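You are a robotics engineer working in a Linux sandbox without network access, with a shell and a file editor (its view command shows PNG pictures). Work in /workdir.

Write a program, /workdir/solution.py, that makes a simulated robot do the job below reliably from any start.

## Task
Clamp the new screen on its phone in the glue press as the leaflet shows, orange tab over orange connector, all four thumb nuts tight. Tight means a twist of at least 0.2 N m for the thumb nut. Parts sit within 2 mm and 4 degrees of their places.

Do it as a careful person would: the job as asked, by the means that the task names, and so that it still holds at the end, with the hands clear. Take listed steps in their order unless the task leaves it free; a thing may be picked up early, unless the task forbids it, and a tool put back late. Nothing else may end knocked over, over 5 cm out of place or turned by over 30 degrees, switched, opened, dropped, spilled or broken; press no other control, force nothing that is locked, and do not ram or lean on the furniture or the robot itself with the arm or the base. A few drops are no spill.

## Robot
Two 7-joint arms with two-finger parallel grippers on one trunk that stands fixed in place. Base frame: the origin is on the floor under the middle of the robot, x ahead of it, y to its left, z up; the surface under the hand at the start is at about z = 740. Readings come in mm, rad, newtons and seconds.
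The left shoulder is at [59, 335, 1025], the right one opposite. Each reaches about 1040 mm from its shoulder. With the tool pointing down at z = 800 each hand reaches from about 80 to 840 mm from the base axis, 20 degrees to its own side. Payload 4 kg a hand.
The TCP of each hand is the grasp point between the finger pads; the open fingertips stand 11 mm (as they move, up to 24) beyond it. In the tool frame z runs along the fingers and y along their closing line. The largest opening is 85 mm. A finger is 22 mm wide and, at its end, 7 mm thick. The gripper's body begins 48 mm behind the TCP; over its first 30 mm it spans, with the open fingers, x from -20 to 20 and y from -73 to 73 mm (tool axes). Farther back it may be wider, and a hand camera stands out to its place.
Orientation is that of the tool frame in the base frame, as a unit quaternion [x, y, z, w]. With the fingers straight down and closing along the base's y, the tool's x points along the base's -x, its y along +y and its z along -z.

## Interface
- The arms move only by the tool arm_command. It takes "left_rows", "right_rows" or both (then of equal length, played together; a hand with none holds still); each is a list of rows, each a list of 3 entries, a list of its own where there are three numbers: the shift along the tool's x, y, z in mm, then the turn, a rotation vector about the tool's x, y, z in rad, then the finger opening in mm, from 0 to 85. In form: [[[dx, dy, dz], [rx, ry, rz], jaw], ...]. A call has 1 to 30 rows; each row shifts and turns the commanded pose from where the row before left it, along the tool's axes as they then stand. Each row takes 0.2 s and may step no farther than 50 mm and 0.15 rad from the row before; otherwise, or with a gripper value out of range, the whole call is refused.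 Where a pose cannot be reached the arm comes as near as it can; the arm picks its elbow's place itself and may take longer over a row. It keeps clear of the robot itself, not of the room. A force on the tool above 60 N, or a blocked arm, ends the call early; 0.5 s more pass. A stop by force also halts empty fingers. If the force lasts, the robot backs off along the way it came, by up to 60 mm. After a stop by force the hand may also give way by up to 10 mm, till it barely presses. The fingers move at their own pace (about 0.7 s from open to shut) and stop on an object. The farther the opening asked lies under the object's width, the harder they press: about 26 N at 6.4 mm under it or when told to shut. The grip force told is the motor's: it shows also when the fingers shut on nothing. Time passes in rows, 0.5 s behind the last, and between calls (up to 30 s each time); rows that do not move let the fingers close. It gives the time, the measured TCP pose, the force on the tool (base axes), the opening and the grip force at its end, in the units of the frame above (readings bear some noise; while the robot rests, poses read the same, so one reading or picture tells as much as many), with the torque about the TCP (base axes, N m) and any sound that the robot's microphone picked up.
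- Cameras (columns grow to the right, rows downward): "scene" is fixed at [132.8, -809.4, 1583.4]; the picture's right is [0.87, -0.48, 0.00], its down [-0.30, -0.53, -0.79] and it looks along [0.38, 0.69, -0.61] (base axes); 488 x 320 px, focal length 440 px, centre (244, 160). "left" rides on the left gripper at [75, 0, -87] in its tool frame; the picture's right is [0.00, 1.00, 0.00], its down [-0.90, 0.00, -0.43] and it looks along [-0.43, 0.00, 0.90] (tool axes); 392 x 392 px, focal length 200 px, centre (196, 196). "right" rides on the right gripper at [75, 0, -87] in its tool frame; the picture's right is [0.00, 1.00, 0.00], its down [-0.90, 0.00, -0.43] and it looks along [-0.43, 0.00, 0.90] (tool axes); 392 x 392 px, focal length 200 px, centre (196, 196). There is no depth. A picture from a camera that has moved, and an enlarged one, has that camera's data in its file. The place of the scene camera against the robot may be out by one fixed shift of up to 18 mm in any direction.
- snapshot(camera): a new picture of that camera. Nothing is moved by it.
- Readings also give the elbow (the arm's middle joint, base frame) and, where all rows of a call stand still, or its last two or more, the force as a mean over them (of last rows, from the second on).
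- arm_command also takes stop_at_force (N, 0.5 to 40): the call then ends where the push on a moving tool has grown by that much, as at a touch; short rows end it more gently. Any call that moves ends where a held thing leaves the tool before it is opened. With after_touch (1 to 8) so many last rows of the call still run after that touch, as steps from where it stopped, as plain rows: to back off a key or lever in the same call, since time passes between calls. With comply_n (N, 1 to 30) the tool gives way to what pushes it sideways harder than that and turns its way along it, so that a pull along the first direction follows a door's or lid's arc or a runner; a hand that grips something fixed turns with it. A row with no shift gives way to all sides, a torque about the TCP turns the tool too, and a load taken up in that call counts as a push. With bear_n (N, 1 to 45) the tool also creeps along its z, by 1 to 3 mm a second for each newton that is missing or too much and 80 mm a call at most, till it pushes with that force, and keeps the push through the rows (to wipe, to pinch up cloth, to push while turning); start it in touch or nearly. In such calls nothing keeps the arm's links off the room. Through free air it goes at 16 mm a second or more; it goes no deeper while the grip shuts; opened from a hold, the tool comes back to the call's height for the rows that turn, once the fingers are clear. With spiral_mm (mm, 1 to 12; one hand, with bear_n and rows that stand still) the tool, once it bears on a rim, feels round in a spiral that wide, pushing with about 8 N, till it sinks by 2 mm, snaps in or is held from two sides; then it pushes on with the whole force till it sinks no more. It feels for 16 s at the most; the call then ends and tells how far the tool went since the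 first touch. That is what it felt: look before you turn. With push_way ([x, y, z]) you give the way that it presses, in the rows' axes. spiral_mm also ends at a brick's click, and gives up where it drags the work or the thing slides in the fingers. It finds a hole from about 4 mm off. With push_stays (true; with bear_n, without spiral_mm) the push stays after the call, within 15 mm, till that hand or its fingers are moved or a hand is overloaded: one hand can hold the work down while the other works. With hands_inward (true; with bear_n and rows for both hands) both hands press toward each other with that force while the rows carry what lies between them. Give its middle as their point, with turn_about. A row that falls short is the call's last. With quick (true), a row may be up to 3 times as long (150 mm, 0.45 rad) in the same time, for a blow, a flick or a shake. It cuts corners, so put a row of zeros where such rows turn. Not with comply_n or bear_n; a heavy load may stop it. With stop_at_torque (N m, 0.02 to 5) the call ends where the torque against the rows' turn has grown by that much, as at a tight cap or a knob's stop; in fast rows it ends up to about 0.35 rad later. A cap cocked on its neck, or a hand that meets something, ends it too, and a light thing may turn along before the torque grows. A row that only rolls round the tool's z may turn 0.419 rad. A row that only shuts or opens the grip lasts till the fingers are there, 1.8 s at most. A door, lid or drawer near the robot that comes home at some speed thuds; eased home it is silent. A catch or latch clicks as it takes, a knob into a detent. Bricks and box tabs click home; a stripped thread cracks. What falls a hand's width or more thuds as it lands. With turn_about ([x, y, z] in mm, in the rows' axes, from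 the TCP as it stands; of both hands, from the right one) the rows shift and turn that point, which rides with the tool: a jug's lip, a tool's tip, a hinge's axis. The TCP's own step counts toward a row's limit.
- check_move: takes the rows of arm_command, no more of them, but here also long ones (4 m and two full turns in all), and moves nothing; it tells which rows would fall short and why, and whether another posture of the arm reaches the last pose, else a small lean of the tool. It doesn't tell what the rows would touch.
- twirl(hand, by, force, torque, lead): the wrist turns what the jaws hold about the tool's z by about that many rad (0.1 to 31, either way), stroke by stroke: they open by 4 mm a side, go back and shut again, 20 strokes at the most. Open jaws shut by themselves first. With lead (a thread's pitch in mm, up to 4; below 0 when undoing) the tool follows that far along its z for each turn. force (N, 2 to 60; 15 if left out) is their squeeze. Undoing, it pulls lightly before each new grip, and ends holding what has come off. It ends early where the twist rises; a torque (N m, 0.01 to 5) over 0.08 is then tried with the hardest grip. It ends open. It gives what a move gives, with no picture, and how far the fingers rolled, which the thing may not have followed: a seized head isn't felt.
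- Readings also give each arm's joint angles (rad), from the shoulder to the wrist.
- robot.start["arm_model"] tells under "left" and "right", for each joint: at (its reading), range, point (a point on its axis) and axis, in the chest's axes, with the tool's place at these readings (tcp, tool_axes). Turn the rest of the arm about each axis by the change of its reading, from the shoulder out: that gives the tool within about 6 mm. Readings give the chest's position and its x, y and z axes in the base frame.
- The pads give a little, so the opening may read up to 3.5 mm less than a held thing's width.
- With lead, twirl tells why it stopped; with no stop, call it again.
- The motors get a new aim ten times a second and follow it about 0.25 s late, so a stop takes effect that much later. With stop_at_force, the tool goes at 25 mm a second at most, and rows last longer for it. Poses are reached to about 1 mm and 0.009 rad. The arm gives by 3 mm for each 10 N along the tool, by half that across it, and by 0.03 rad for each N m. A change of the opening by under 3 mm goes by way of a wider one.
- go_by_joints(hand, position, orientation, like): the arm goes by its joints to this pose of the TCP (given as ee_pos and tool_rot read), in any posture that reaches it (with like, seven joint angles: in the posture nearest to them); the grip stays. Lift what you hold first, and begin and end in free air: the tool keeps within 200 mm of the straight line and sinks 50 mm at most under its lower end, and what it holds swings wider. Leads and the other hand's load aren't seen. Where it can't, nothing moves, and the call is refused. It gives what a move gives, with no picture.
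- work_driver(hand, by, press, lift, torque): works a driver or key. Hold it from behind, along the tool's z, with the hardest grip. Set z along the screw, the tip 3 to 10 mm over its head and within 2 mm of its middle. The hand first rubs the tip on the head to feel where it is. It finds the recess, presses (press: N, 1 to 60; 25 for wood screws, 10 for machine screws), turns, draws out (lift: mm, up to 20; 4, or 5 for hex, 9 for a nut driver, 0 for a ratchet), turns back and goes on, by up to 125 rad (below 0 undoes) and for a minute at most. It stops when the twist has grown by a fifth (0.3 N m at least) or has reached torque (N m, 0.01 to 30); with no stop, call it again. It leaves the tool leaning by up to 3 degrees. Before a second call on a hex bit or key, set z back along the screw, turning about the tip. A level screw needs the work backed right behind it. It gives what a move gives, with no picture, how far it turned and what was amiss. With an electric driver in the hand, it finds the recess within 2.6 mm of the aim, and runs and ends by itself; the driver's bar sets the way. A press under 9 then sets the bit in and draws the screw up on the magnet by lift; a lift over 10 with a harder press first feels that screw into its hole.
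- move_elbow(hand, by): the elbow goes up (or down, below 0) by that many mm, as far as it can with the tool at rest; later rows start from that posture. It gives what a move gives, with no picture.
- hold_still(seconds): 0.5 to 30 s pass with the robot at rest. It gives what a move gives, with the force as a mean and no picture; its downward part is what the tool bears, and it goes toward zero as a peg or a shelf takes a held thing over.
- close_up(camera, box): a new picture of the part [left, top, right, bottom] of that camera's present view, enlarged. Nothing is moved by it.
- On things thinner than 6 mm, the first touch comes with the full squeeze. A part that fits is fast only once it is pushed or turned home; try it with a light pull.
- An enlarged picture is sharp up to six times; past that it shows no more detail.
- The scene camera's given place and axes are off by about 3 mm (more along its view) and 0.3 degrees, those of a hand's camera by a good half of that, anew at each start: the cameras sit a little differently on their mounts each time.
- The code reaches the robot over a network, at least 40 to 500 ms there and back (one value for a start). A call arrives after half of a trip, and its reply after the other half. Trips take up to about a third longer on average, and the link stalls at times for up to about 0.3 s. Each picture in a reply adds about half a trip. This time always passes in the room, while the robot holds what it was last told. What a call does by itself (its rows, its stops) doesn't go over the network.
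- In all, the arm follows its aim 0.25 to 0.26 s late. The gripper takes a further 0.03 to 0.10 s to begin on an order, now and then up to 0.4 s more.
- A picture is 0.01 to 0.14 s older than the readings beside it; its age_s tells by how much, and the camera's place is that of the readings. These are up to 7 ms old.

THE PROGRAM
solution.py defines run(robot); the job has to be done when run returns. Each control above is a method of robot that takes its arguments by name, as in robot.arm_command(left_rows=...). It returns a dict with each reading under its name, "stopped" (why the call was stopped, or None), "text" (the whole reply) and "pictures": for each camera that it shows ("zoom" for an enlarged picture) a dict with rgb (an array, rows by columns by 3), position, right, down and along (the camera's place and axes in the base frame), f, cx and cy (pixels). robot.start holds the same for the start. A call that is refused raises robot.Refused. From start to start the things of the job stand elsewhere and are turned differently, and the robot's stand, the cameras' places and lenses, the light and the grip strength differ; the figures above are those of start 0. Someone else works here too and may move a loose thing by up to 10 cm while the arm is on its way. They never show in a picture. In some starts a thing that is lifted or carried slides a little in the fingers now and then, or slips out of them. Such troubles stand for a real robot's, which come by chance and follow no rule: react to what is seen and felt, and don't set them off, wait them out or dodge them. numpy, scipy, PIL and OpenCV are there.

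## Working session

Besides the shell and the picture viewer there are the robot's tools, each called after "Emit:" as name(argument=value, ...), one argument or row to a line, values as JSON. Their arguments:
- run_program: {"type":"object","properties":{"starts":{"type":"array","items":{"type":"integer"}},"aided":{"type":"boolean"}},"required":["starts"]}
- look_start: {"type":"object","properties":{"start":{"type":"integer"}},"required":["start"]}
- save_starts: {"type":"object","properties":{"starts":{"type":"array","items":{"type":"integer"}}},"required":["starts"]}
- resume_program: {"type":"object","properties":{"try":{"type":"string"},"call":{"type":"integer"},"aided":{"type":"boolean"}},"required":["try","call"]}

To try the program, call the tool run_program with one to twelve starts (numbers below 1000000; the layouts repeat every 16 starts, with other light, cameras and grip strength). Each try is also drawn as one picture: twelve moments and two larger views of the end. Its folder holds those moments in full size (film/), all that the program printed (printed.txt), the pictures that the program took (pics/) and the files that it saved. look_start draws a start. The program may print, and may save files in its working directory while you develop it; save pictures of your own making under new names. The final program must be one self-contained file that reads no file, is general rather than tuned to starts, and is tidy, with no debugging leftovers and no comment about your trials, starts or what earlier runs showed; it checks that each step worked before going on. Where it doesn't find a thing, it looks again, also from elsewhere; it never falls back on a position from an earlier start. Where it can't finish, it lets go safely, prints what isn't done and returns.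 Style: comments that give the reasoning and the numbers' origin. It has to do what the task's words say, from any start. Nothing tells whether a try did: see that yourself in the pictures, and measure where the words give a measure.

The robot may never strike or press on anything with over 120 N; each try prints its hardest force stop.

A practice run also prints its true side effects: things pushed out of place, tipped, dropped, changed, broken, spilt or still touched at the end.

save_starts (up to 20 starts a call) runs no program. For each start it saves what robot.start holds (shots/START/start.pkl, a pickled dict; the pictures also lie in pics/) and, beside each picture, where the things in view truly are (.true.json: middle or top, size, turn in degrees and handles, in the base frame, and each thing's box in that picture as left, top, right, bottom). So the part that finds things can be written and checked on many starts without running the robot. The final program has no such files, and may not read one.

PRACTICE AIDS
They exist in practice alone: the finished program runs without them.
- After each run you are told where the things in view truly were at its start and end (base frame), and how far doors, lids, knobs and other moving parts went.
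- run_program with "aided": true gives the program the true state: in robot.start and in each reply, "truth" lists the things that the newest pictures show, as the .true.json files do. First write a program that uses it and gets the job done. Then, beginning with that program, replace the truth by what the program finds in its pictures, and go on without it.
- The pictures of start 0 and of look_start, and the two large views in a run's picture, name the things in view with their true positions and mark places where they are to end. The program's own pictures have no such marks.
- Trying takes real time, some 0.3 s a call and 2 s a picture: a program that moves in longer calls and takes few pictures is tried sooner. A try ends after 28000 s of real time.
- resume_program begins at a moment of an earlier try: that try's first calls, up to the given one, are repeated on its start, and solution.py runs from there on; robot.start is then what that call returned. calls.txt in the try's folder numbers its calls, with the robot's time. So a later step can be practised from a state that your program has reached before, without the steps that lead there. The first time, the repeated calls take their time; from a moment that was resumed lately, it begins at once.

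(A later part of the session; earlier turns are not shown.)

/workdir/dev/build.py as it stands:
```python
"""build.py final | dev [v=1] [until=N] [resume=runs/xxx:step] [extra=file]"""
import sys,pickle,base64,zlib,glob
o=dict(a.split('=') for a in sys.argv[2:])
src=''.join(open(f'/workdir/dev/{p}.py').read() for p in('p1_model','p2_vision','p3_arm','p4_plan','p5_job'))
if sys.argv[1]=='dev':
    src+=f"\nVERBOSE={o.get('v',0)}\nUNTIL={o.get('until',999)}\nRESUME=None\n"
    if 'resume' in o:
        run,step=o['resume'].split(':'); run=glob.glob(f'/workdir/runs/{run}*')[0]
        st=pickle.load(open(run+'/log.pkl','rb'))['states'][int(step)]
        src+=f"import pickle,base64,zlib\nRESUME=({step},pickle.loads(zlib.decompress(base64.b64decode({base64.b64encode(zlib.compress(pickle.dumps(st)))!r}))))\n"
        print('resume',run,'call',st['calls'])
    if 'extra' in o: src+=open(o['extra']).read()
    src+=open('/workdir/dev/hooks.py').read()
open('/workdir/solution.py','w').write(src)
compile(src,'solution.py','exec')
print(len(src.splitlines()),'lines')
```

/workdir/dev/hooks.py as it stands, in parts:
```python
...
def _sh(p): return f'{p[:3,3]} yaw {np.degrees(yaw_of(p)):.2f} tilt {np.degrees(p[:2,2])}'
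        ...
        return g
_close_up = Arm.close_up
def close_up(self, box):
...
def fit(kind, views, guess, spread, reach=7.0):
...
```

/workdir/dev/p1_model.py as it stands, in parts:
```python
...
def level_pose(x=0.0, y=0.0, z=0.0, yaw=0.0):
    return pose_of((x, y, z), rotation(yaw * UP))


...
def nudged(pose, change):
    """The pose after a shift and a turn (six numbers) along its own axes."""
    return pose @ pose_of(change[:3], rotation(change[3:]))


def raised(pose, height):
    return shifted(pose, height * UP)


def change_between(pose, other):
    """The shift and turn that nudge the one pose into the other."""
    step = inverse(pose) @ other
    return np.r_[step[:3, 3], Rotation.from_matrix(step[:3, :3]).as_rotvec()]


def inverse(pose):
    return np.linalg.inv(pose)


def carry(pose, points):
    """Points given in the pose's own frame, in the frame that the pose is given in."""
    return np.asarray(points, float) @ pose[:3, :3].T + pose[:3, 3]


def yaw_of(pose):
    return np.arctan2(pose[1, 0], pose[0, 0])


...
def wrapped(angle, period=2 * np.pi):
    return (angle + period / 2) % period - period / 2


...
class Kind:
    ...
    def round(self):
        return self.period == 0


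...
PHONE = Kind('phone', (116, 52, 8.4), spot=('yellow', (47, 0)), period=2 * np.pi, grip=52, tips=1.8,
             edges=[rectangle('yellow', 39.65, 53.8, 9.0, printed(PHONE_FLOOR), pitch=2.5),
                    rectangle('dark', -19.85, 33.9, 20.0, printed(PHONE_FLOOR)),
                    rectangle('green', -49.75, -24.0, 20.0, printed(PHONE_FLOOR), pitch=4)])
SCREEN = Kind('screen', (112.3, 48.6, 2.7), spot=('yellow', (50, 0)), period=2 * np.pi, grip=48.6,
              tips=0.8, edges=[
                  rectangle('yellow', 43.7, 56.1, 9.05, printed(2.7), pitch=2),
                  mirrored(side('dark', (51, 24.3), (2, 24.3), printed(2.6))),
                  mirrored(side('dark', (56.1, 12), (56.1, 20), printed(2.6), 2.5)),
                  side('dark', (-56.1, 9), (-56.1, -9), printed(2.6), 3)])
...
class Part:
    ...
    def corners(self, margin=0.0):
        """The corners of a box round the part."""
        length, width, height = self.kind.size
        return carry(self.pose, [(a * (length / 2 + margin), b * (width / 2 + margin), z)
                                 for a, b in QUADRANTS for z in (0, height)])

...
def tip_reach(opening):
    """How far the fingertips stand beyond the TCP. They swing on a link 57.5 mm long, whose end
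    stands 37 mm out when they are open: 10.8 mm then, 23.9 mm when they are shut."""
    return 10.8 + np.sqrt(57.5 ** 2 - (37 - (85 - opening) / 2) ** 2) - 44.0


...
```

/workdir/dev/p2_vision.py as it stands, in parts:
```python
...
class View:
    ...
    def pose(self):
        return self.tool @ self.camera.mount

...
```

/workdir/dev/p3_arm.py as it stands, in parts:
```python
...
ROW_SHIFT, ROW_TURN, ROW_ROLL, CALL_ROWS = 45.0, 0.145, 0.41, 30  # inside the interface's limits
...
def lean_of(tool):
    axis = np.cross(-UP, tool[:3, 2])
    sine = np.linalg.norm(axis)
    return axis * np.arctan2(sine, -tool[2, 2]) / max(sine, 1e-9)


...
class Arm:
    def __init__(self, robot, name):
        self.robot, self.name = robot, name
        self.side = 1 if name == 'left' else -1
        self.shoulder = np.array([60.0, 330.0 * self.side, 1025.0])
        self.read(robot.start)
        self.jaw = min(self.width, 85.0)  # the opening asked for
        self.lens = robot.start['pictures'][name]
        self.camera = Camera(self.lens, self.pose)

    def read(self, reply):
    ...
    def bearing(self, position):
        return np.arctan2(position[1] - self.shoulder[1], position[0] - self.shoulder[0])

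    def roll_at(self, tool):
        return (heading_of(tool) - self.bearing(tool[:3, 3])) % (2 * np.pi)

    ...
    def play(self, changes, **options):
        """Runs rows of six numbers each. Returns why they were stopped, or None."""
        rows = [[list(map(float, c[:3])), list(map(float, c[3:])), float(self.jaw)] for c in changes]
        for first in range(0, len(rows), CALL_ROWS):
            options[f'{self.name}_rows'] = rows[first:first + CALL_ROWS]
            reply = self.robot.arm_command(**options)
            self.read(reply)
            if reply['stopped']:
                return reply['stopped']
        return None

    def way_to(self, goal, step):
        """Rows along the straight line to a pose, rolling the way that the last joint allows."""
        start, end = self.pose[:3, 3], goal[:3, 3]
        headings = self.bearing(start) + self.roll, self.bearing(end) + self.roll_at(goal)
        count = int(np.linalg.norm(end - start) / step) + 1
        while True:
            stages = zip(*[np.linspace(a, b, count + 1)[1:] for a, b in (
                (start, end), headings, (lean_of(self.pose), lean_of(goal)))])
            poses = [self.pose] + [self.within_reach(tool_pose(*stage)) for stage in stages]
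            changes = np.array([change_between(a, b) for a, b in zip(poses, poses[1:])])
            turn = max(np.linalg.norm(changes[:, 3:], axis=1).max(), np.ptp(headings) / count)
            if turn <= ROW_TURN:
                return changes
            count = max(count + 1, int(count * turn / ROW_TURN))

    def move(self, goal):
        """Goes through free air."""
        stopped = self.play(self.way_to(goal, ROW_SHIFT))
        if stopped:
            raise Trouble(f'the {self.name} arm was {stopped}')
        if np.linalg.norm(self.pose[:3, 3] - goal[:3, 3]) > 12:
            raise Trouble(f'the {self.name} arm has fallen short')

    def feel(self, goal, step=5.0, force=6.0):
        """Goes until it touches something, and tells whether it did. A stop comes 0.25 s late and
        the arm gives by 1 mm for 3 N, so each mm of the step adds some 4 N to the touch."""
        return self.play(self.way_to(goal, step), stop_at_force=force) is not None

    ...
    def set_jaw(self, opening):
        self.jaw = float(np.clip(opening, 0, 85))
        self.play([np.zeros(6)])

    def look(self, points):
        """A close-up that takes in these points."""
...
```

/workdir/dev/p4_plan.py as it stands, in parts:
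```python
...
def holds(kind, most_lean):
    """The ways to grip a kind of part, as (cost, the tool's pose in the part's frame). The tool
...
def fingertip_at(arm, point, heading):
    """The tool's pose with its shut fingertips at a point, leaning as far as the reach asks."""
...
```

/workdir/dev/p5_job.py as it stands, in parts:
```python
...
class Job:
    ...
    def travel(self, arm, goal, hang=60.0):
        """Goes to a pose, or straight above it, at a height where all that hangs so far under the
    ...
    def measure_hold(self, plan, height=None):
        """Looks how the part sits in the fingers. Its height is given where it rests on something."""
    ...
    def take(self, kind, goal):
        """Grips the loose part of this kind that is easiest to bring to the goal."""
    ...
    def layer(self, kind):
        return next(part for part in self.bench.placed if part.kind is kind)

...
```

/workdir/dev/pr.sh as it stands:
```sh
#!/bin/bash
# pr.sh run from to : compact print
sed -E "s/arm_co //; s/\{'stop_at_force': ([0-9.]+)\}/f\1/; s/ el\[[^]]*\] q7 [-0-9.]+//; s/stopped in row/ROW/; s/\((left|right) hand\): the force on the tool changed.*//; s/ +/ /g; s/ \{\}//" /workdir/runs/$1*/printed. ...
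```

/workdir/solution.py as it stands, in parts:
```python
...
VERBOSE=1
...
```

View /workdir/pics/m1.png

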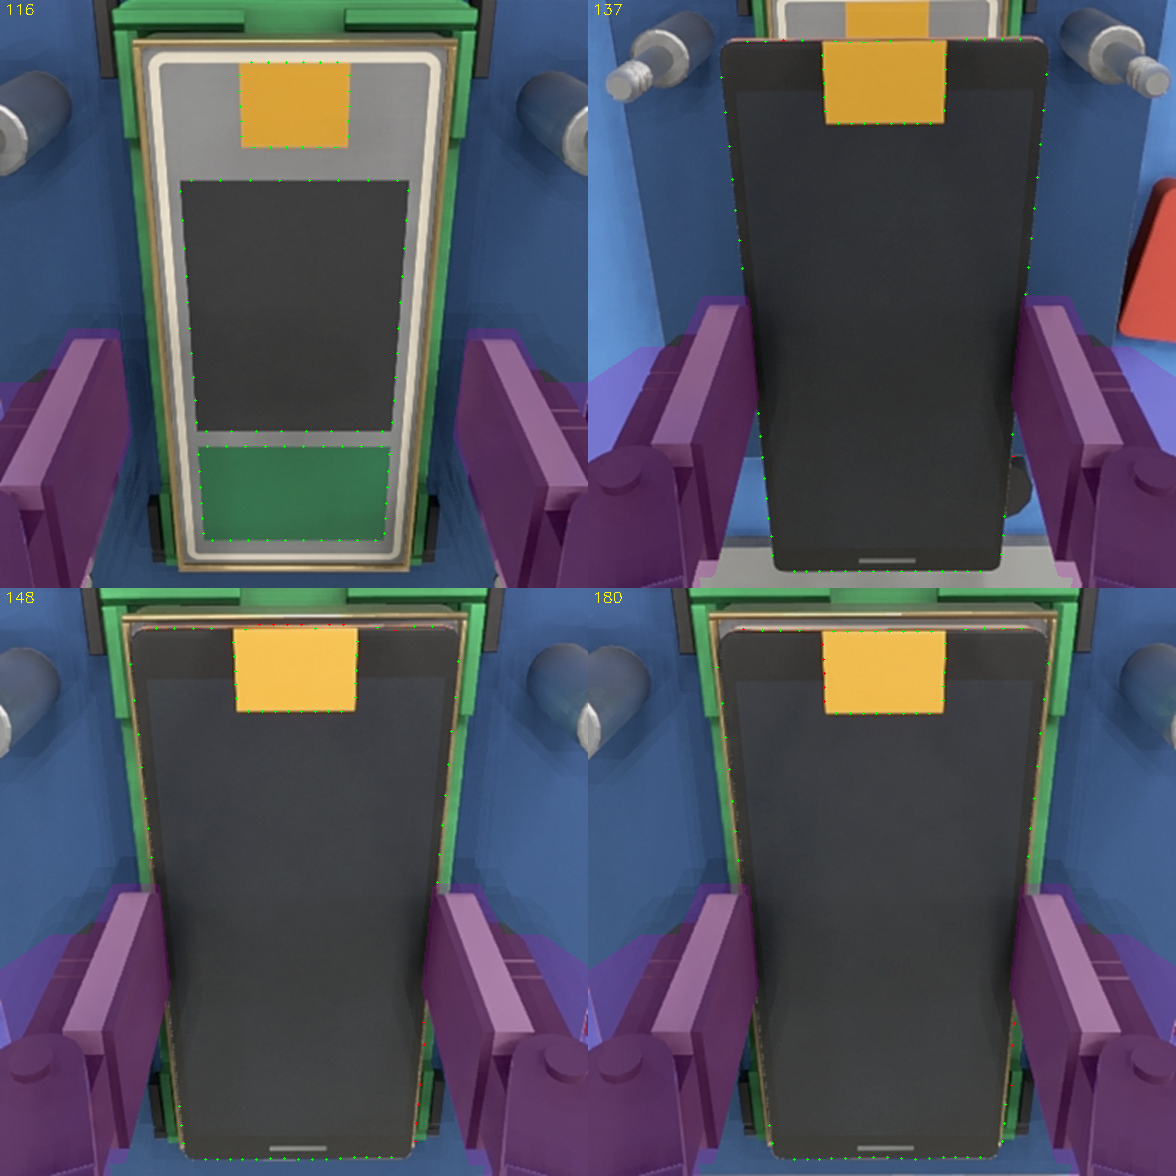

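```bash
cd /workdir; bash dev/pr.sh 009 331 480 150 | grep -v "fit rubber\|fit thumb\|fit press\|n1 f6.0" | head -90; cat start0/pics/000_scene.json | head -c 1500
```

```text
== 3 screen onto the phone call 262 t 358 real 514 cpu 35
 plan screen [ 527.79 -104.3 ] left cost 0.96 lean 0 hold [-0. 0. 21.94] rolls 3.14 1.93
 #263 t366.4 r n8 p[ 349.9 -481. 999.4] w60.2 g0.1 F[-0.4 0.1 -0.9] T[ 0.03 -0.03 0.02] 
 #264 t371.4 l n21 p[ 525.9 -105.9 862.2] w58.8 g0.0 F[-1.4 -1.4 0.1] T[ 0.05 -0.11 0.03] 
 fit screen v[265] [ 528.35 -104.85 739.71] yaw -43.02 tilt [ 0. -0.] share 1.00 moved [ 0.78 -0.01 0. ]
 plan screen [ 528.35 -104.85] left cost 0.76 lean 0 hold [-0. 0. 21.94] rolls 3.14 1.93
 #266 t376.5 l n19 f6.0 p[ 529.3 -104.9 769.9] w58.8 g0.0 F[ 0. 0.2 -0.1] T[ 0.02 0. -0.02] 
 fit screen v[265, 267] [ 528.45 -104.76 739.71] yaw -42.97 tilt [-0. -0.] share 1.00 moved [ 0.01 0.13 -0. ]
 fit screen v[267] [ 528.53 -104.66 739.65] yaw -42.99 tilt [-0.05 -0.05] share 1.00 moved [-0.01 0.13 -0.06]
 #268 t379.2 l n3 f4 p[ 528.2 -104.4 761.9] w58.8 g0.0 F[ 0.3 -0.5 -0.2] T[ 0. -0.03 0.04] 
 #281 t390.9 l n1 p[ 528.6 -106.1 764.5] w40.1 g0.6 F[ 0.4 -0.3 4. ] T[ 0.07 -0.05 -0.01] 
 TROUBLE the screen is not in the fingers call 281
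screen onto the phone: the screen is not in the fingers
 #282 t392.4 l n1 p[ 528.4 -105.8 764.4] w47.9 g0.1 F[-0.2 -0.4 0.5] T[-0.02 0.02 -0.04] 
 #283 t393.7 l n3 p[ 529.1 -104.7 858. ] w59.9 g0.0 F[0.2 0.2 0.1] T[-0.02 -0.04 0.01] 
 #284 t397.8 l n17 p[ 588. 334.5 1039.6] w59.9 g0.0 F[ 0.1 -0.1 0.5] T[-0.01 0. -0.01] 
 #287 t400.4 l n7 p[ 589.9 39.7 1040.7] w59.9 g0.1 F[-0.3 0.1 -0.1] T[ 0.01 0.03 -0.02] 
 #290 t404.3 l n9 p[391.4 368.5 997.2] w59.9 g0.1 F[-0.1 0.5 0.5] T[-0.01 0. 0. ] 
 #291 t407.3 r n8 p[ 590.7 -255.3 1042. ] w60.2 g0.1 F[ 0.5 1. -0.5] T[-0.01 0.05 -0.01] 
 fit screen v[292, 293, 288] [ 531.2 -102.06 739.71] yaw -43.09 tilt [ 0. -0.] share 0.81 moved [-2.18 0.05 0. ]
== 3 screen onto the phone call 293 t 407 real 560 cpu 42
 plan screen [ 531.2 -102.06] left cost 0.96 lean 0 hold [-0. 0. 21.94] rolls 3.13 1.93
 #294 t415.8 r n8 p[ 350.1 -478.8 997.4] w60.2 g0.1 F[-0.2 -0.6 -0.2] T[0.04 0.03 0.04] 
 #295 t421.4 l n21 p[ 531.6 -100. 862. ] w59.0 g0.0 F[ 0.1 -0.2 0. ] T[-0.01 0.01 0.03] 
 fit screen v[296] [ 531.8 -102.71 739.71] yaw -43.13 tilt [-0. -0.] share 1.00 moved [ 0.88 -0.06 0. ]
 plan screen [ 531.8 -102.71] left cost 0.75 lean 0 hold [-0. 0. 21.94] rolls 3.13 1.93
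 #297 t426.6 l n19 f6.0 p[ 531.3 -101.8 768.9] w59.0 g0.1 F[-0.1 0.2 -1. ] T[-0.02 0.04 0. ] 
 fit screen v[296, 298] [ 531.91 -102.82 739.71] yaw -43.15 tilt [-0. 0.] share 1.00 moved [ 0.15 -0. -0. ]
 fit screen v[298] [ 531.91 -102.84 739.43] yaw -43.12 tilt [-0.08 -0.01] share 1.00 moved [ 0.02 -0.03 -0.27]
 #299 t428.5 l n3 f4 p[ 532.6 -102.7 761.8] w58.8 g0.1 F[-0.5 0.4 0.4] T[0.02 0.01 0.01] 
 #312 t441.1 l n1 p[ 531.8 -103.4 761.2] w49.2 g20.8 F[-0.3 0. 1.3] T[-0.02 0.02 0.05] 
 #313 t442.2 l n2 p[ 532.3 -102.9 836.4] w49.2 g21.3 F[ 0.2 -0.8 0. ] T[0.01 0.02 0. ] 
 #314 t444.8 l n6 p[674. 99.6 835.9] w48.7 g24.9 F[ 0.5 0.3 -1.3] T[-0.01 0.01 -0.02] 
 fit screen v[315] [673.65 99.98 813.76] yaw -89.94 tilt [ 0.17 -0.27] share 0.95 moved [-0.11 -0.57 -0.84]
 #316 t448.8 l n10 f6.0 p[675.5 99.5 790.6] w48.7 g24.5 F[-0.3 0.7 -0.9] T[-0.02 0.01 0.02] 
 fit screen v[317] [675.34 99.72 769.39] yaw -90.35 tilt [-0.13 0.78] share 0.88 moved [ 0.52 -0.3 1.13]
 TROUBLE the screen is not in the fingers call 318
screen onto the phone: the screen is not in the fingers
 #319 t451.4 l n1 p[674.7 100.2 789.6] w45.8 g0.4 F[-0.8 1.7 1.5] T[-0.02 0. 0.03] 
 #320 t452.5 l n2 p[675.1 100.8 859.7] w60.0 g0.1 F[-1.1 0.4 -1.4] T[-0.02 0. -0.02] 
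 #321 t457.7 l n22 p[ 634. 274.8 1041.2] w60.0 g0.1 F[-1.1 0.3 0. ] T[-0.03 -0.02 0.03] 
 #324 t460.5 l n7 p[ 635.1 -20.5 1039.7] w60.0 g0.1 F[ 0.3 -0.5 0.3] T[ 0.02 -0.01 -0.01] 
 #327 t464.5 l n11 p[391.8 371. 997.2] w60.0 g0.1 F[-0.3 -0.4 -0.2] T[ 0. 0. -0.03] 
 #328 t467.6 r n8 p[ 633.8 -315.7 1041.5] w60.2 g0.0 F[-0.8 -0.8 0.3] T[-0.02 0.03 -0.02] 
 fit screen v[326, 325, 323] [674.17 101.65 764.43] yaw -90.06 tilt [-0. -0.] share 0.62 moved [-0.65 -3.22 0. ]
== 3 screen onto the phone call 330 t 468 real 613 cpu 49
 plan screen [674.17 101.65] left cost -0.07 lean 0 hold [-0. 0. 21.94] rolls 1.93 1.93
 #331 t476.3 r n8 p[ 349.7 -477.2 998.8] w60.2 g0.0 F[ 0.8 -0.1 0. ] T[0. 0. 0.01] 
 #332 t482.4 l n27 p[672. 100.5 859.8] w59.1 g0.0 F[ 0.1 0.8 -0.2] T[0. 0.01 0.02] 
 fit screen v[333] [675.3 100.93 764.42] yaw -91.03 tilt [ 0. -0.] share 0.51 moved [0.72 1.13 0. ]
 fit screen v[333] [675.13 99.99 768.82] yaw -90.74 tilt [-1.38 1.71] share 0.91 moved [1.66 0.97 4.39]
 plan screen [675.13 99.99] left cost -0.40 lean 0 hold [-0. 0. 21.94] rolls 1.92 1.93
 #334 t486.5 l n13 f6.0 p[675.6 100.3 797.9] w59.1 g0.1 F[ 0.9 0.1 -1.1] T[-0.01 0. 0.02] 
 fit screen v[333, 335] [675.66 100.96 764.43] yaw -91.60 tilt [-0. -0.] share 0.54 moved [-0.97 0.51 0. ]
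 fit screen v[333, 335] [674.82 100.33 767.15] yaw -90.60 tilt [-0.47 0.85] share 0.83 moved [-0.33 -0.31 -1.67]
 fit screen v[335] [674.84 100.15 767.17] yaw -90.62 tilt [-0.48 0.79] share 0.90 moved [0.17 0.01 0.01]
 #336 t488.9 l n3 f4 p[674.8 100.9 789.6] w59.1 g0.0 F[0. 0.2 0.6] T[ 0. 0.02 -0.01] 
 #338 t490.9 l n1 p[674.9 100.3 790.9] w40.0 g0.0 F[1.4 0.1 2.2] T[ 0.05 0.06 -0.01] 
 TROUBLE the screen is not in the fingers call 338
screen onto the phone: the screen is not in the fingers
 #339 t491.9 l n1 p[675.3 101. 789.4] w47.9 g0.1 F[1.4 0.4 1.9] T[0.02 0.02 0.01] 
 #340 t493.0 l n2 p[674.2 100.4 859.8] w59.9 g0.0 F[ 0.2 -0.2 -1.4] T[0. 0.05 0.01] 
 #341 t498.1 l n22 p[ 519.2 375.6 1039.6] w59.9 g0.1 F[-0.8 -0.5 0.2] T[ 0.05 0.01 -0.01] 
 #344 t501.5 l n7 p[ 519.5 80. 1039.4] w59.9 g0.1 F[-0.4 0.3 -0.1] T[-0.01 0.03 0.01] 
 #347 t505.1 l n8 p[ 390.6 369.9 1002.1] w59.9 g0.0 F[-0.2 0. 0.5] T[ 0. -0.01 -0.02] 
 #348 t507.4 r n8 p[ 520.2 -213.6 1040.8] w60.1 g0.0 F[-0.3 0.3 -0.2] T[-0.01 -0.02 -0.01] 
 fit screen v[346, 345, 349] [674.63 102.35 764.42] yaw -92.02 tilt [-0. -0.] share 0.58 moved [-4.25 -5.29 0. ]
 fit screen v[346, 345, 349] [673.32 102.3 767.09] yaw -91.99 tilt [-5.56 2.6 ] share 0.90 moved [-4.17 -6.6 14.67]
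== 3 screen onto the phone call 350 t 507 real 645 cpu 55
 plan screen [674.63 102.35] left cost -0.07 lean 0 hold [-0. 0. 21.94] rolls 1.89 1.93
 #351 t515.0 r n8 p[ 350.4 -482.6 999.2] w60.3 g0.1 F[-0.6 -1.5 -0.1] T[ 0.1 -0.01 0.01] 
 #352 t521.1 l n27 p[672.8 101.4 859.7] w59.1 g0.1 F[ 0.1 0.1 -0.6] T[-0.02 -0.04 0.01] 
 fit screen v[353] [675.13 101.1 764.42] yaw -91.51 tilt [-0. -0.] share 0.56 moved [1.23 0.54 0. ]
 fit screen v[353] [674.31 100.08 768.77] yaw -90.51 tilt [-0.67 1.79] share 0.93 moved [ 2.28 -0.25 4.35]
 plan screen [674.31 100.08] left cost -0.40 lean 0 hold [-0. 0. 21.94] rolls 1.92 1.93
 #354 t523.4 l n1 p[673.4 100.8 861.5] w59.1 g0.2 F[ 0.1 0.1 -0.2] T[0. 0. 0.01] 
 #355 t526.7 l n13 f6.0 p[674.5 101.9 796.5] w59.1 g0.0 F[ 0. -0.2 -0.2] T[-0.01 0. -0.03] 
 fit screen v[353, 356] [674.25 100.95 764.43] yaw -90.50 tilt [ 0. -0.] share 0.51 moved [-0.87 -0.06 0. ]
 fit screen v[353, 356] [674.7 100.35 767.25] yaw -90.80 tilt [-1.98 0.81] share 0.78 moved [-0.27 0.39 -1.52]
 fit screen v[356] [674.73 100.09 767.01] yaw -90.68 tilt [-1.93 0.81] share 0.90 moved [ 0.26 0.03 -0.25]
 #357 t529.0 l n3 f4 p[674.3 100. 789.3] w59.1 g0.1 F[ 0.3 0.2 -0.9] T[-0.02 0.02 -0.02] 
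 #362 t533.7 l n1 p[673.7 100. 791.3] w40.5 g0.6 F[-0.5 0.2 2.9] T[0. 0.05 0.02] 
 TROUBLE the screen is not in the fingers call 362
screen onto the phone: the screen is not in the fingers
 #363 t534.9 l n1 p[673.2 100.3 789.3] w48.1 g0.1 F[-0.4 -0.7 0.3] T[ 0.01 0. -0.02] 
 #364 t536.0 l n2 p[674.3 100.3 861.7] w48.1 g0.0 F[-0.5 -0.4 -0.6] T[0.02 0.06 0.03] 
 #365 t539.4 l n10 p[ 390.8 369.1 1001. ] w48.1 g0.0 F[ 0.8 -0.2 -0.4] T[-0.04 0. 0.04] 
Not done: screen onto the phone; pad onto the screen; make room round the press; plate onto the studs
{"position": [132.8, -809.4, 1583.4], "right": [0.8745, -0.485, 0.0], "down": [-0.2967, -0.5349, -0.7911], "along": [0.3837, 0.6918, -0.6117], "f": 439.6, "cx": 244.0, "cy": 160.0, "age_s": 0.049}
```

```bash
cd /workdir; grep -il "phone" runs/00[2-7]*/printed.txt; grep -i "touch\|phone\|rim\|screen" runs/00[4-7]*/printed.txt | cut -c1-200 | head -50
```

```text
runs/002_start0/printed.txt
runs/006_start0/printed.txt
runs/006_start0/printed.txt:TOUCH screen [549.9 315.8 755.4] [-0.8  0.3  2.1] True
runs/006_start0/printed.txt:TOUCH phone floor [640.2 315.4 760. ] [-1.   0.5  2. ] True
runs/006_start0/printed.txt:TOUCH phone rim [614.7 315.1 761.1] [-0.8  0.2  1.8] True
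runs/006_start0/printed.txt:TOUCH board [700.1 315.1 745.7] [-1.5 -0.3  1.7] True
runs/006_start0/printed.txt:TOUCH base [675.7  99.2 752.1] [-1.5  0.   1.1] True
runs/006_start0/printed.txt:TOUCH stud [629.1 148.4 801.1] [-0.7  0.1  2.3] True
runs/006_start0/printed.txt:TOUCH guide [649.2 165.1 756. ] [-1.   0.3  2.7] True
runs/006_start0/printed.txt:TOUCH pad [547.9 127.9 748.6] [0.8 0.8 1.3] True
runs/006_start0/printed.txt:TOUCH nut [477.1 201.3 754.1] [ 0.4 -0.2  2.5] True
runs/006_start0/printed.txt:TOUCH buffer [540.4  56.1 750. ] [0.7 1.5 2.4] True
runs/006_start0/printed.txt:TOUCH plate [ 647.8 -119.2  747.9] [-0.4 -0.1  2.7] True
runs/006_start0/printed.txt:TOUCH knob [ 682.9 -120.7  771.9] [ 0.7 -0.6  2.4] True
runs/006_start0/printed.txt:TOUCH table [ 560.1 -119.   740. ] [-0.1 -0.8  1.6] True
runs/007_start0/printed.txt:touch t 22.6 [628.  143.9 827. ] q7 -0.199 w 25.4 g 25.6 F [ 0.9 -1.   0.2] T [0.07, -0.05, 0.0] | stopped in row 7 (left hand): the force on the tool changed by as much as
```

View /workdir/runs/009_start0/film.png

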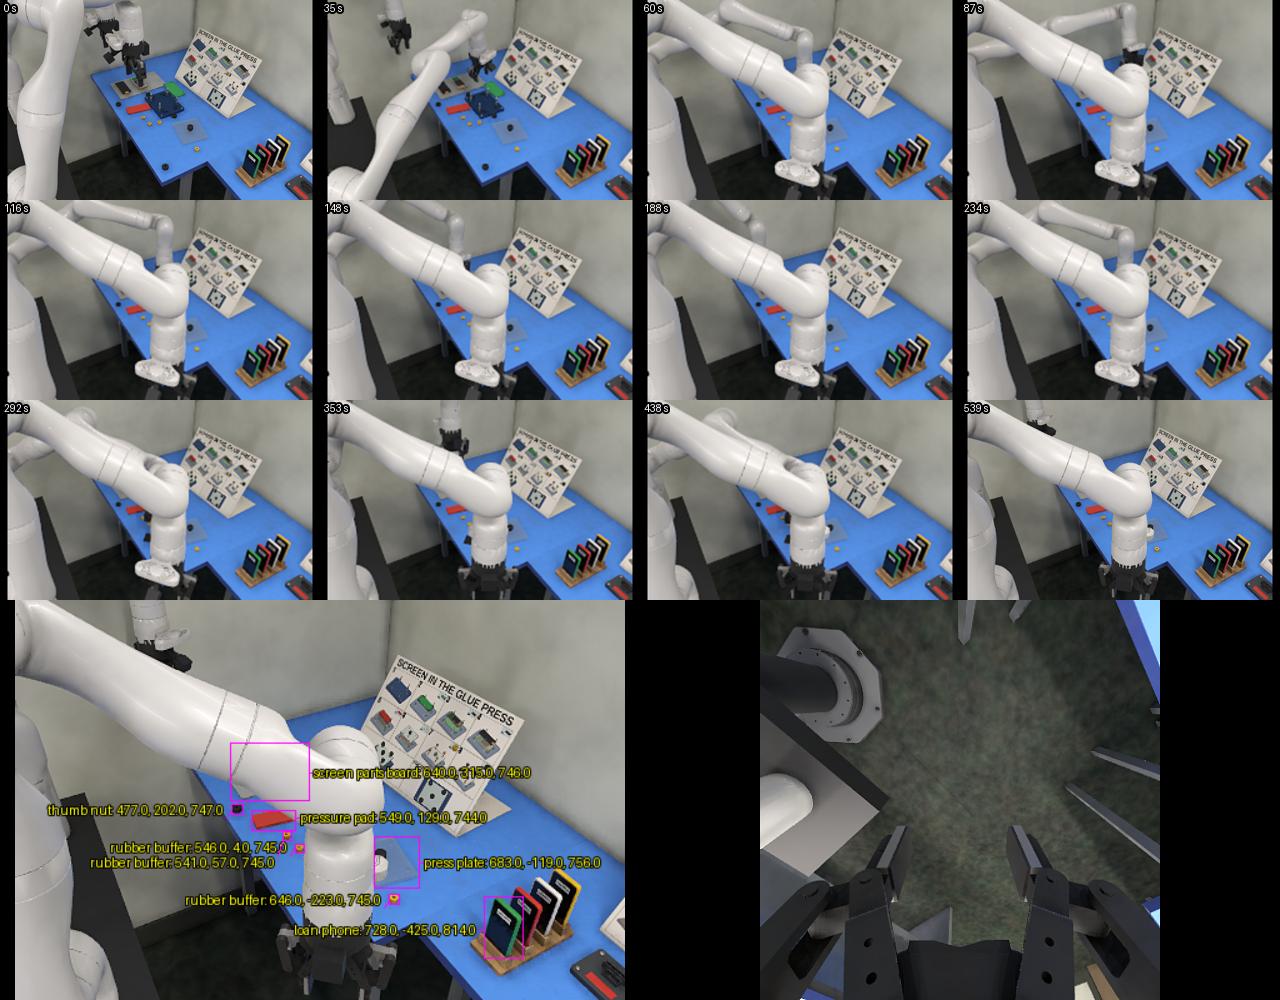

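```bash
cd /workdir; ls runs/009_start0/pics | head -30; ls runs/009_start0/pics | wc -l; sed -n 130,150p runs/009_start0/calls.txt | cut -c1-200; grep -n "true\|truth" -i runs/009_start0/printed.txt | head
```

```text
000_left.json
000_left.png
000_right.json
000_right.png
000_scene.json
000_scene.png
005_zoom.json
005_zoom.png
006_zoom.json
006_zoom.png
008_zoom.json
008_zoom.png
009_zoom.json
009_zoom.png
013_zoom.json
013_zoom.png
014_zoom.json
014_zoom.png
017_zoom.json
017_zoom.png
019_zoom.json
019_zoom.png
022_zoom.json
022_zoom.png
026_zoom.json
026_zoom.png
029_zoom.json
029_zoom.png
031_zoom.json
031_zoom.png
170
130 196.5 s arm_command
131 197.4 s arm_command
132 198.3 s arm_command
133 199.2 s arm_command
134 200.4 s arm_command
135 201.5 s arm_command
136 204.2 s arm_command
137 204.3 s close_up
138 208.0 s arm_command
139 208.1 s close_up
140 209.4 s arm_command
141 210.2 s arm_command
142 211.1 s arm_command
143 212.0 s arm_command
144 212.9 s arm_command
145 213.7 s arm_command
146 215.3 s arm_command
147 216.2 s arm_command
148 216.4 s close_up
149 217.4 s arm_command
150 218.4 s arm_command
```

```bash
cd /workdir; cp -r dev dev_bak1; python3 - <<'E'
import re
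p='dev/p3_arm.py'; s=open(p).read()
s=s.replace("""        self.read(robot.start)
        self.jaw =""","""        self.read(robot.start)
        self.aim, self.samples = self.pose, 1
        self.jaw =""")
s=s.replace("""            self.read(reply)
            if reply['stopped']:
                return reply['stopped']
        return None
""","""            self.read(reply)
            self.follow_aim(changes[first:first + CALL_ROWS], reply['stopped'] or 'bear_n' in options)
            if reply['stopped']:
                return reply['stopped']
        return None

    def follow_aim(self, changes, cut_short):
        \"\"\"Rows move the commanded pose, which no reading tells. The tool comes to rest about
        0.4 mm from it, anew after each move, so a running mean of that error estimates it.\"\"\"
        for change in changes:
            self.aim = nudged(self.aim, change)
        error = change_between(self.aim, self.pose)
        if cut_short or np.linalg.norm(error * (1, 1, 1, 100, 100, 100)) > 4:
            self.aim, self.samples = self.pose, 1
        elif np.any(changes) and np.linalg.norm(self.force) < 3:
            self.samples = min(self.samples + 1, 4)
            self.aim = nudged(self.aim, error / self.samples)
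""")
s=s.replace("""        start, end = self.pose[:3, 3], goal[:3, 3]
        headings = self.bearing(start) + self.roll, self.bearing(end) + self.roll_at(goal)
""","""        start, end = self.aim[:3, 3], goal[:3, 3]
        roll = self.roll + wrapped(self.roll_at(self.aim) - self.roll)
        headings = self.bearing(start) + roll, self.bearing(end) + self.roll_at(goal)
""")
s=s.replace("(lean_of(self.pose), lean_of(goal)))])\n            poses = [self.pose]","(lean_of(self.aim), lean_of(goal)))])\n            poses = [self.aim]")
open(p,'w').write(s)
h='dev/hooks.py'; s=open(h).read()
if '_follow' not in s:
    s=s.replace("_close_up = Arm.close_up","""_follow = Arm.follow_aim
def follow_aim(self, changes, cut):
    a = self.aim
    for c in changes: a = nudged(a, c)
    if VERBOSE > 1: print('        err', self.pose[:3, 3] - a[:3, 3], change_between(a, self.pose)[3:] * 1e3, self.samples)
    _follow(self, changes, cut)
Arm.follow_aim = follow_aim
_close_up = Arm.close_up""")
open(h,'w').write(s)
E
cat > dev/x1.py <<'E'

def _touch(arm, p, heading, name):
    tool = fingertip_at(arm, np.array(p, float), heading)
    arm.jaw = 0.0
    arm.feel(raised(tool, 3))
    hit = arm.feel(raised(tool, -6), step=0.7, force=2.5)
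    pts = carry(arm.pose, [(x, y, tip_reach(0)) for x in (-11, 11) for y in (-7.5, 7.5)])
    print('TOUCH', name, 'x', pts[:, 0].min().round(2), pts[:, 0].max().round(2), 'y', pts[:, 1].min().round(2), pts[:, 1].max().round(2), 'z', pts[:, 2].min().round(2), pts[:, 2].max().round(2), arm.force, hit)
    arm.move(raised(arm.aim, 4))

def x_steps(self):
    b = self.bench; arm = self.left
    for i in range(3): yield 'skip', lambda: None
    def probe():
        ph = self.layer(PHONE).pose; c = ph[:3, 3]; h = yaw_of(ph)
        arm.move(raised(arm.aim, 10)); arm.set_jaw(0)
        _touch(arm, c + (0, 0, 8.4), h, 'middle')
        for e in (21, 23.2, 24, 24.6, 25.2, 26, 28):
            _touch(arm, c + (e - 7.5, 0, 8.4), h, f'edge {e}')
        for e in (24, 27):
            _touch(arm, c + (7.5 - e, 0, 8.4), h, f'edge {-e}')
        _touch(arm, c + (0, -41, 8.4), h, 'connector')
        _touch(arm, c + (0, -49, 8.4), h, 'end -y')
        _touch(arm, c + (0, 49, 8.4), h, 'end +y')
    yield 'probe', probe
    def place():
        SCREEN.tips = 0.0; holds.cache_clear()
        ph = self.layer(PHONE).pose
        goal = level_pose(*ph[:2, 3], ph[2, 3] + 7.3, yaw_of(ph))
        plan = self.take(SCREEN, goal)
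        self.travel(arm, plan.goal @ plan.hold, hang=plan.hold[2, 3] + 14)
        self.measure_hold(plan)
        arm.feel(raised(plan.goal, 4) @ plan.hold)
        arm.look(Part(SCREEN, arm.pose @ inverse(plan.hold)).corners(5))
        arm.feel(raised(plan.goal, -2) @ plan.hold, step=0.7, force=2.5)
        print('CONTACT', _sh(arm.pose @ inverse(plan.hold)), 'tips', arm.pose[2, 3] - tip_reach(arm.width), 'phone', _sh(ph))
        arm.set_jaw(SCREEN.grip + 8); self.carrying = None
        arm.move(raised(arm.aim, 12))
        v = arm.look(Part(SCREEN, goal).corners(5)); fit(SCREEN, [v], goal, (2, 2, 0.7, 0.01, 0.01, 0.03), 3)
        for cx, cy in ((52, 20), (52, -20)): arm.look(carry(goal, [(cx + a, cy + b, 2) for a in (-8, 8) for b in (-8, 8)]))
        arm.set_jaw(0); c = goal[:3, 3]; h = yaw_of(ph)
        for d in ((0, 0), (14, 0), (-14, 0), (0, 40), (0, -40)): _touch(arm, c + (*d, 3.8), h, f'screen {d}')
        # wiggle
        tool = fingertip_at(arm, c + (0, 0, 3.8), h)
        arm.feel(raised(tool, -4), step=0.7, force=2.5)
        pts = [np.array([r * np.cos(a), r * np.sin(a), 0, 0, 0, 0.01 * np.sin(2.3 * a)]) for a, r in zip(np.arange(28) * 0.8, np.minimum(np.arange(28) * 0.3, 2.5))] + [np.zeros(6)]
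        arm.play(np.diff(pts, axis=0), bear_n=4)
        arm.move(raised(arm.aim, 4))
        for d in ((0, 0), (14, 0), (-14, 0), (0, 40), (0, -40)): _touch(arm, c + (*d, 3.8), h, f'screen {d}')
        arm.jaw = 60; arm.move(raised(arm.aim, 6))
        v = arm.look(Part(SCREEN, goal).corners(5)); fit(SCREEN, [v], goal, (2, 2, 0.7, 0.01, 0.01, 0.03), 3)
    yield 'place', place
Job.steps = x_steps
E
python3 dev/build.py dev v=2 resume=009:3 extra=dev/x1.py
```

```text
resume /workdir/runs/009_start0 call 116
1679 lines
```

Emit:
resume_program(
  try="009_start0",
  call=116,
)

```text
start 0: the program ran to its end; ended at 366 s after 105 calls; force stops 0; side effects: none; picture: runs/010_start0/film.png
truly, at the start (base frame, mm): phone mould middle [782.0, 179.0, 748.0], turned -89.0 degrees; open phone middle [640.0, 315.0, 757.0], turned -90.0 degrees; replacement screen middle [550.0, 316.0, 754.0], turned -90.0 degrees; pressure pad middle [549.0, 129.0, 744.0], turned 171.0 degrees; press plate middle [683.0, -119.0, 756.0], turned -100.0 degrees; rubber buffer middle [592.0, -8.0, 745.0], turned -31.0 degrees; rubber buffer middle [546.0, 4.0, 745.0], turned 49.0 degrees; rubber buffer middle [646.0, -223.0, 745.0], turned 11.0 degrees; rubber buffer middle [541.0, 57.0, 745.0], turned 112.0 degrees; thumb nut middle [477.0, 202.0, 747.0], turned 96.0 degrees; thumb nut middle [641.0, 201.0, 747.0], turned -168.0 degrees; thumb nut middle [487.0, -241.0, 747.0], turned 176.0 degrees; thumb nut middle [671.0, -5.0, 747.0], turned -110.0 degrees; screen parts board middle [640.0, 315.0, 746.0], turned -90.0 degrees
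truly, at the end (base frame, mm): phone mould middle [675.0, 100.0, 757.0], turned -90.0 degrees; open phone middle [675.0, 100.0, 762.0], turned -90.0 degrees; replacement screen middle [675.0, 99.0, 766.0], turned -90.0 degrees; pressure pad middle [549.0, 129.0, 744.0], turned 171.0 degrees; press plate middle [683.0, -119.0, 756.0], turned -100.0 degrees; rubber buffer middle [592.0, -8.0, 745.0], turned -31.0 degrees; rubber buffer middle [546.0, 4.0, 745.0], turned 49.0 degrees; rubber buffer middle [646.0, -223.0, 745.0], turned 11.0 degrees; rubber buffer middle [541.0, 57.0, 745.0], turned 112.0 degrees; thumb nut middle [477.0, 202.0, 747.0], turned 96.0 degrees; thumb nut middle [641.0, 201.0, 747.0], turned -168.0 degrees; thumb nut middle [487.0, -241.0, 747.0], turned 176.0 degrees; thumb nut middle [671.0, -5.0, 747.0], turned -110.0 degrees; screen parts board middle [640.0, 315.0, 746.0], turned -90.0 degrees; loan phone middle [728.0, -425.0, 814.0], turned -90.0 degrees
] q7 -1.695  
        err [-0.28 -0.07 -0.16] [-1.4   7.07  0.03] 2
    #212 t350.5 arm_co l n13 {'stop_at_force': 2.5} p[675.3 141.  791.4] w0.0 g15.6 F[-0.5 -0.5  0.9] T[-0.01 -0.01 -0.03] el[ 393.  177. 1232.] q7 -1.695 stopped in row 10 (left hand): the force on the tool changed by as much as was asked; the commanded pose now l 
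        err [0.52 0.53 5.14] [-1.4   7.07  0.03] 3
TOUCH screen (0, 40) x 667.8 682.87 y 130.15 152.19 z 767.28 767.45 [-0.5 -0.5  0.9] True
    #213 t351.4 arm_co l n1 {} p[675.6 140.6 795.3] w0.0 g19.9 F[0.9 0.3 0.2] T[ 0.   -0.01 -0.02] el[ 391.  182. 1237.] q7 -1.696  
        err [ 0.3 -0.4 -0.1] [-0.  0.  0.] 1
    #214 t355.4 arm_co l n17 {'stop_at_force': 6.0} p[674.4  60.4 795.3] w0.0 g19.6 F[-0.5  0.3 -0.5] T[-0.01  0.04  0.02] el[ 390.  142. 1208.] q7 -1.831  
        err [-0.38 -0.07  0.04] [-4.24  1.42  2.85] 2
    #215 t358.1 arm_co l n13 {'stop_at_force': 2.5} p[674.5  60.9 791.5] w0.0 g20.2 F[-0.1  0.5  1.2] T[-0.01 -0.01 -0.01] el[ 392.  143. 1210.] q7 -1.829 stopped in row 10 (left hand): the force on the tool changed by as much as was asked; the commanded pose now l 
        err [-0.28  0.43  5.24] [-2.83  0.    0.03] 3
TOUCH screen (0, -40) x 667.04 682.1 y 49.88 71.92 z 767.44 767.49 [-0.1  0.5  1.2] True
    #216 t359.0 arm_co l n1 {} p[675.2  60.5 795.4] w0.0 g20.2 F[ 0.5  0.3 -0.9] T[0.01 0.03 0.01] el[ 392.  145. 1209.] q7 -1.831  
        err [ 0.7 -0.4 -0.1] [ 0.   -0.    2.83] 1
    #217 t360.4 arm_co l n1 {} p[675.   61.2 801.3] w60.2 g0.0 F[0.5 0.5 0.1] T[-0.02  0.   -0.01] el[ 390.  146. 1213.] q7 -1.827  
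        err [ 0.15  0.5  -0.15] [ 2.82 -5.67  1.41] 2
   fit screen v[218] [675.56  99.99 766.02] yaw -90.19 tilt [-0.13 -1.06] share 0.79 moved [0.47 0.79 1.6 ]
   -> phone [-0.13 -0.2   5.41] [674.78 100.47 757.12] yaw -90.16 tilt [-0.05 -0.22]
    #219 t361.9 arm_co l n1 {} p[674.9  61.2 800. ] w67.2 g0.1 F[ 1.  -0.6 -2.1] T[-0.05 -0.04 -0.01] el[ 390.  146. 1213.] q7 -1.826  
        err [ 0.    0.33 -1.4 ] [ 0.47 -2.36  0.94] 3
    #220 t363.0 arm_co l n2 {} p[674.7  60.6 861.2] w68.2 g0.1 F[ 0.3 -0.3 -0.1] T[0.01 0.03 0.01] el[ 380.  154. 1232.] q7 -1.843  
        err [-0.2  -0.6   0.39] [-0.01 -2.83 -0.  ] 3
    #221 t366.4 arm_co l n10 {} p[ 389.7  369.2 1000. ] w68.2 g0.1 F[0.2 0.  0.2] T[-0.01  0.01  0.01] el[ 108.  316. 1444.] q7 -1.871  
        err [-0.3 -0.8 -0. ] [ 6.2  -1.26  3.5 ] 4
The screen is clamped on its phone, with all four thumb nuts tight.
END call 221 t 366 real 355
```

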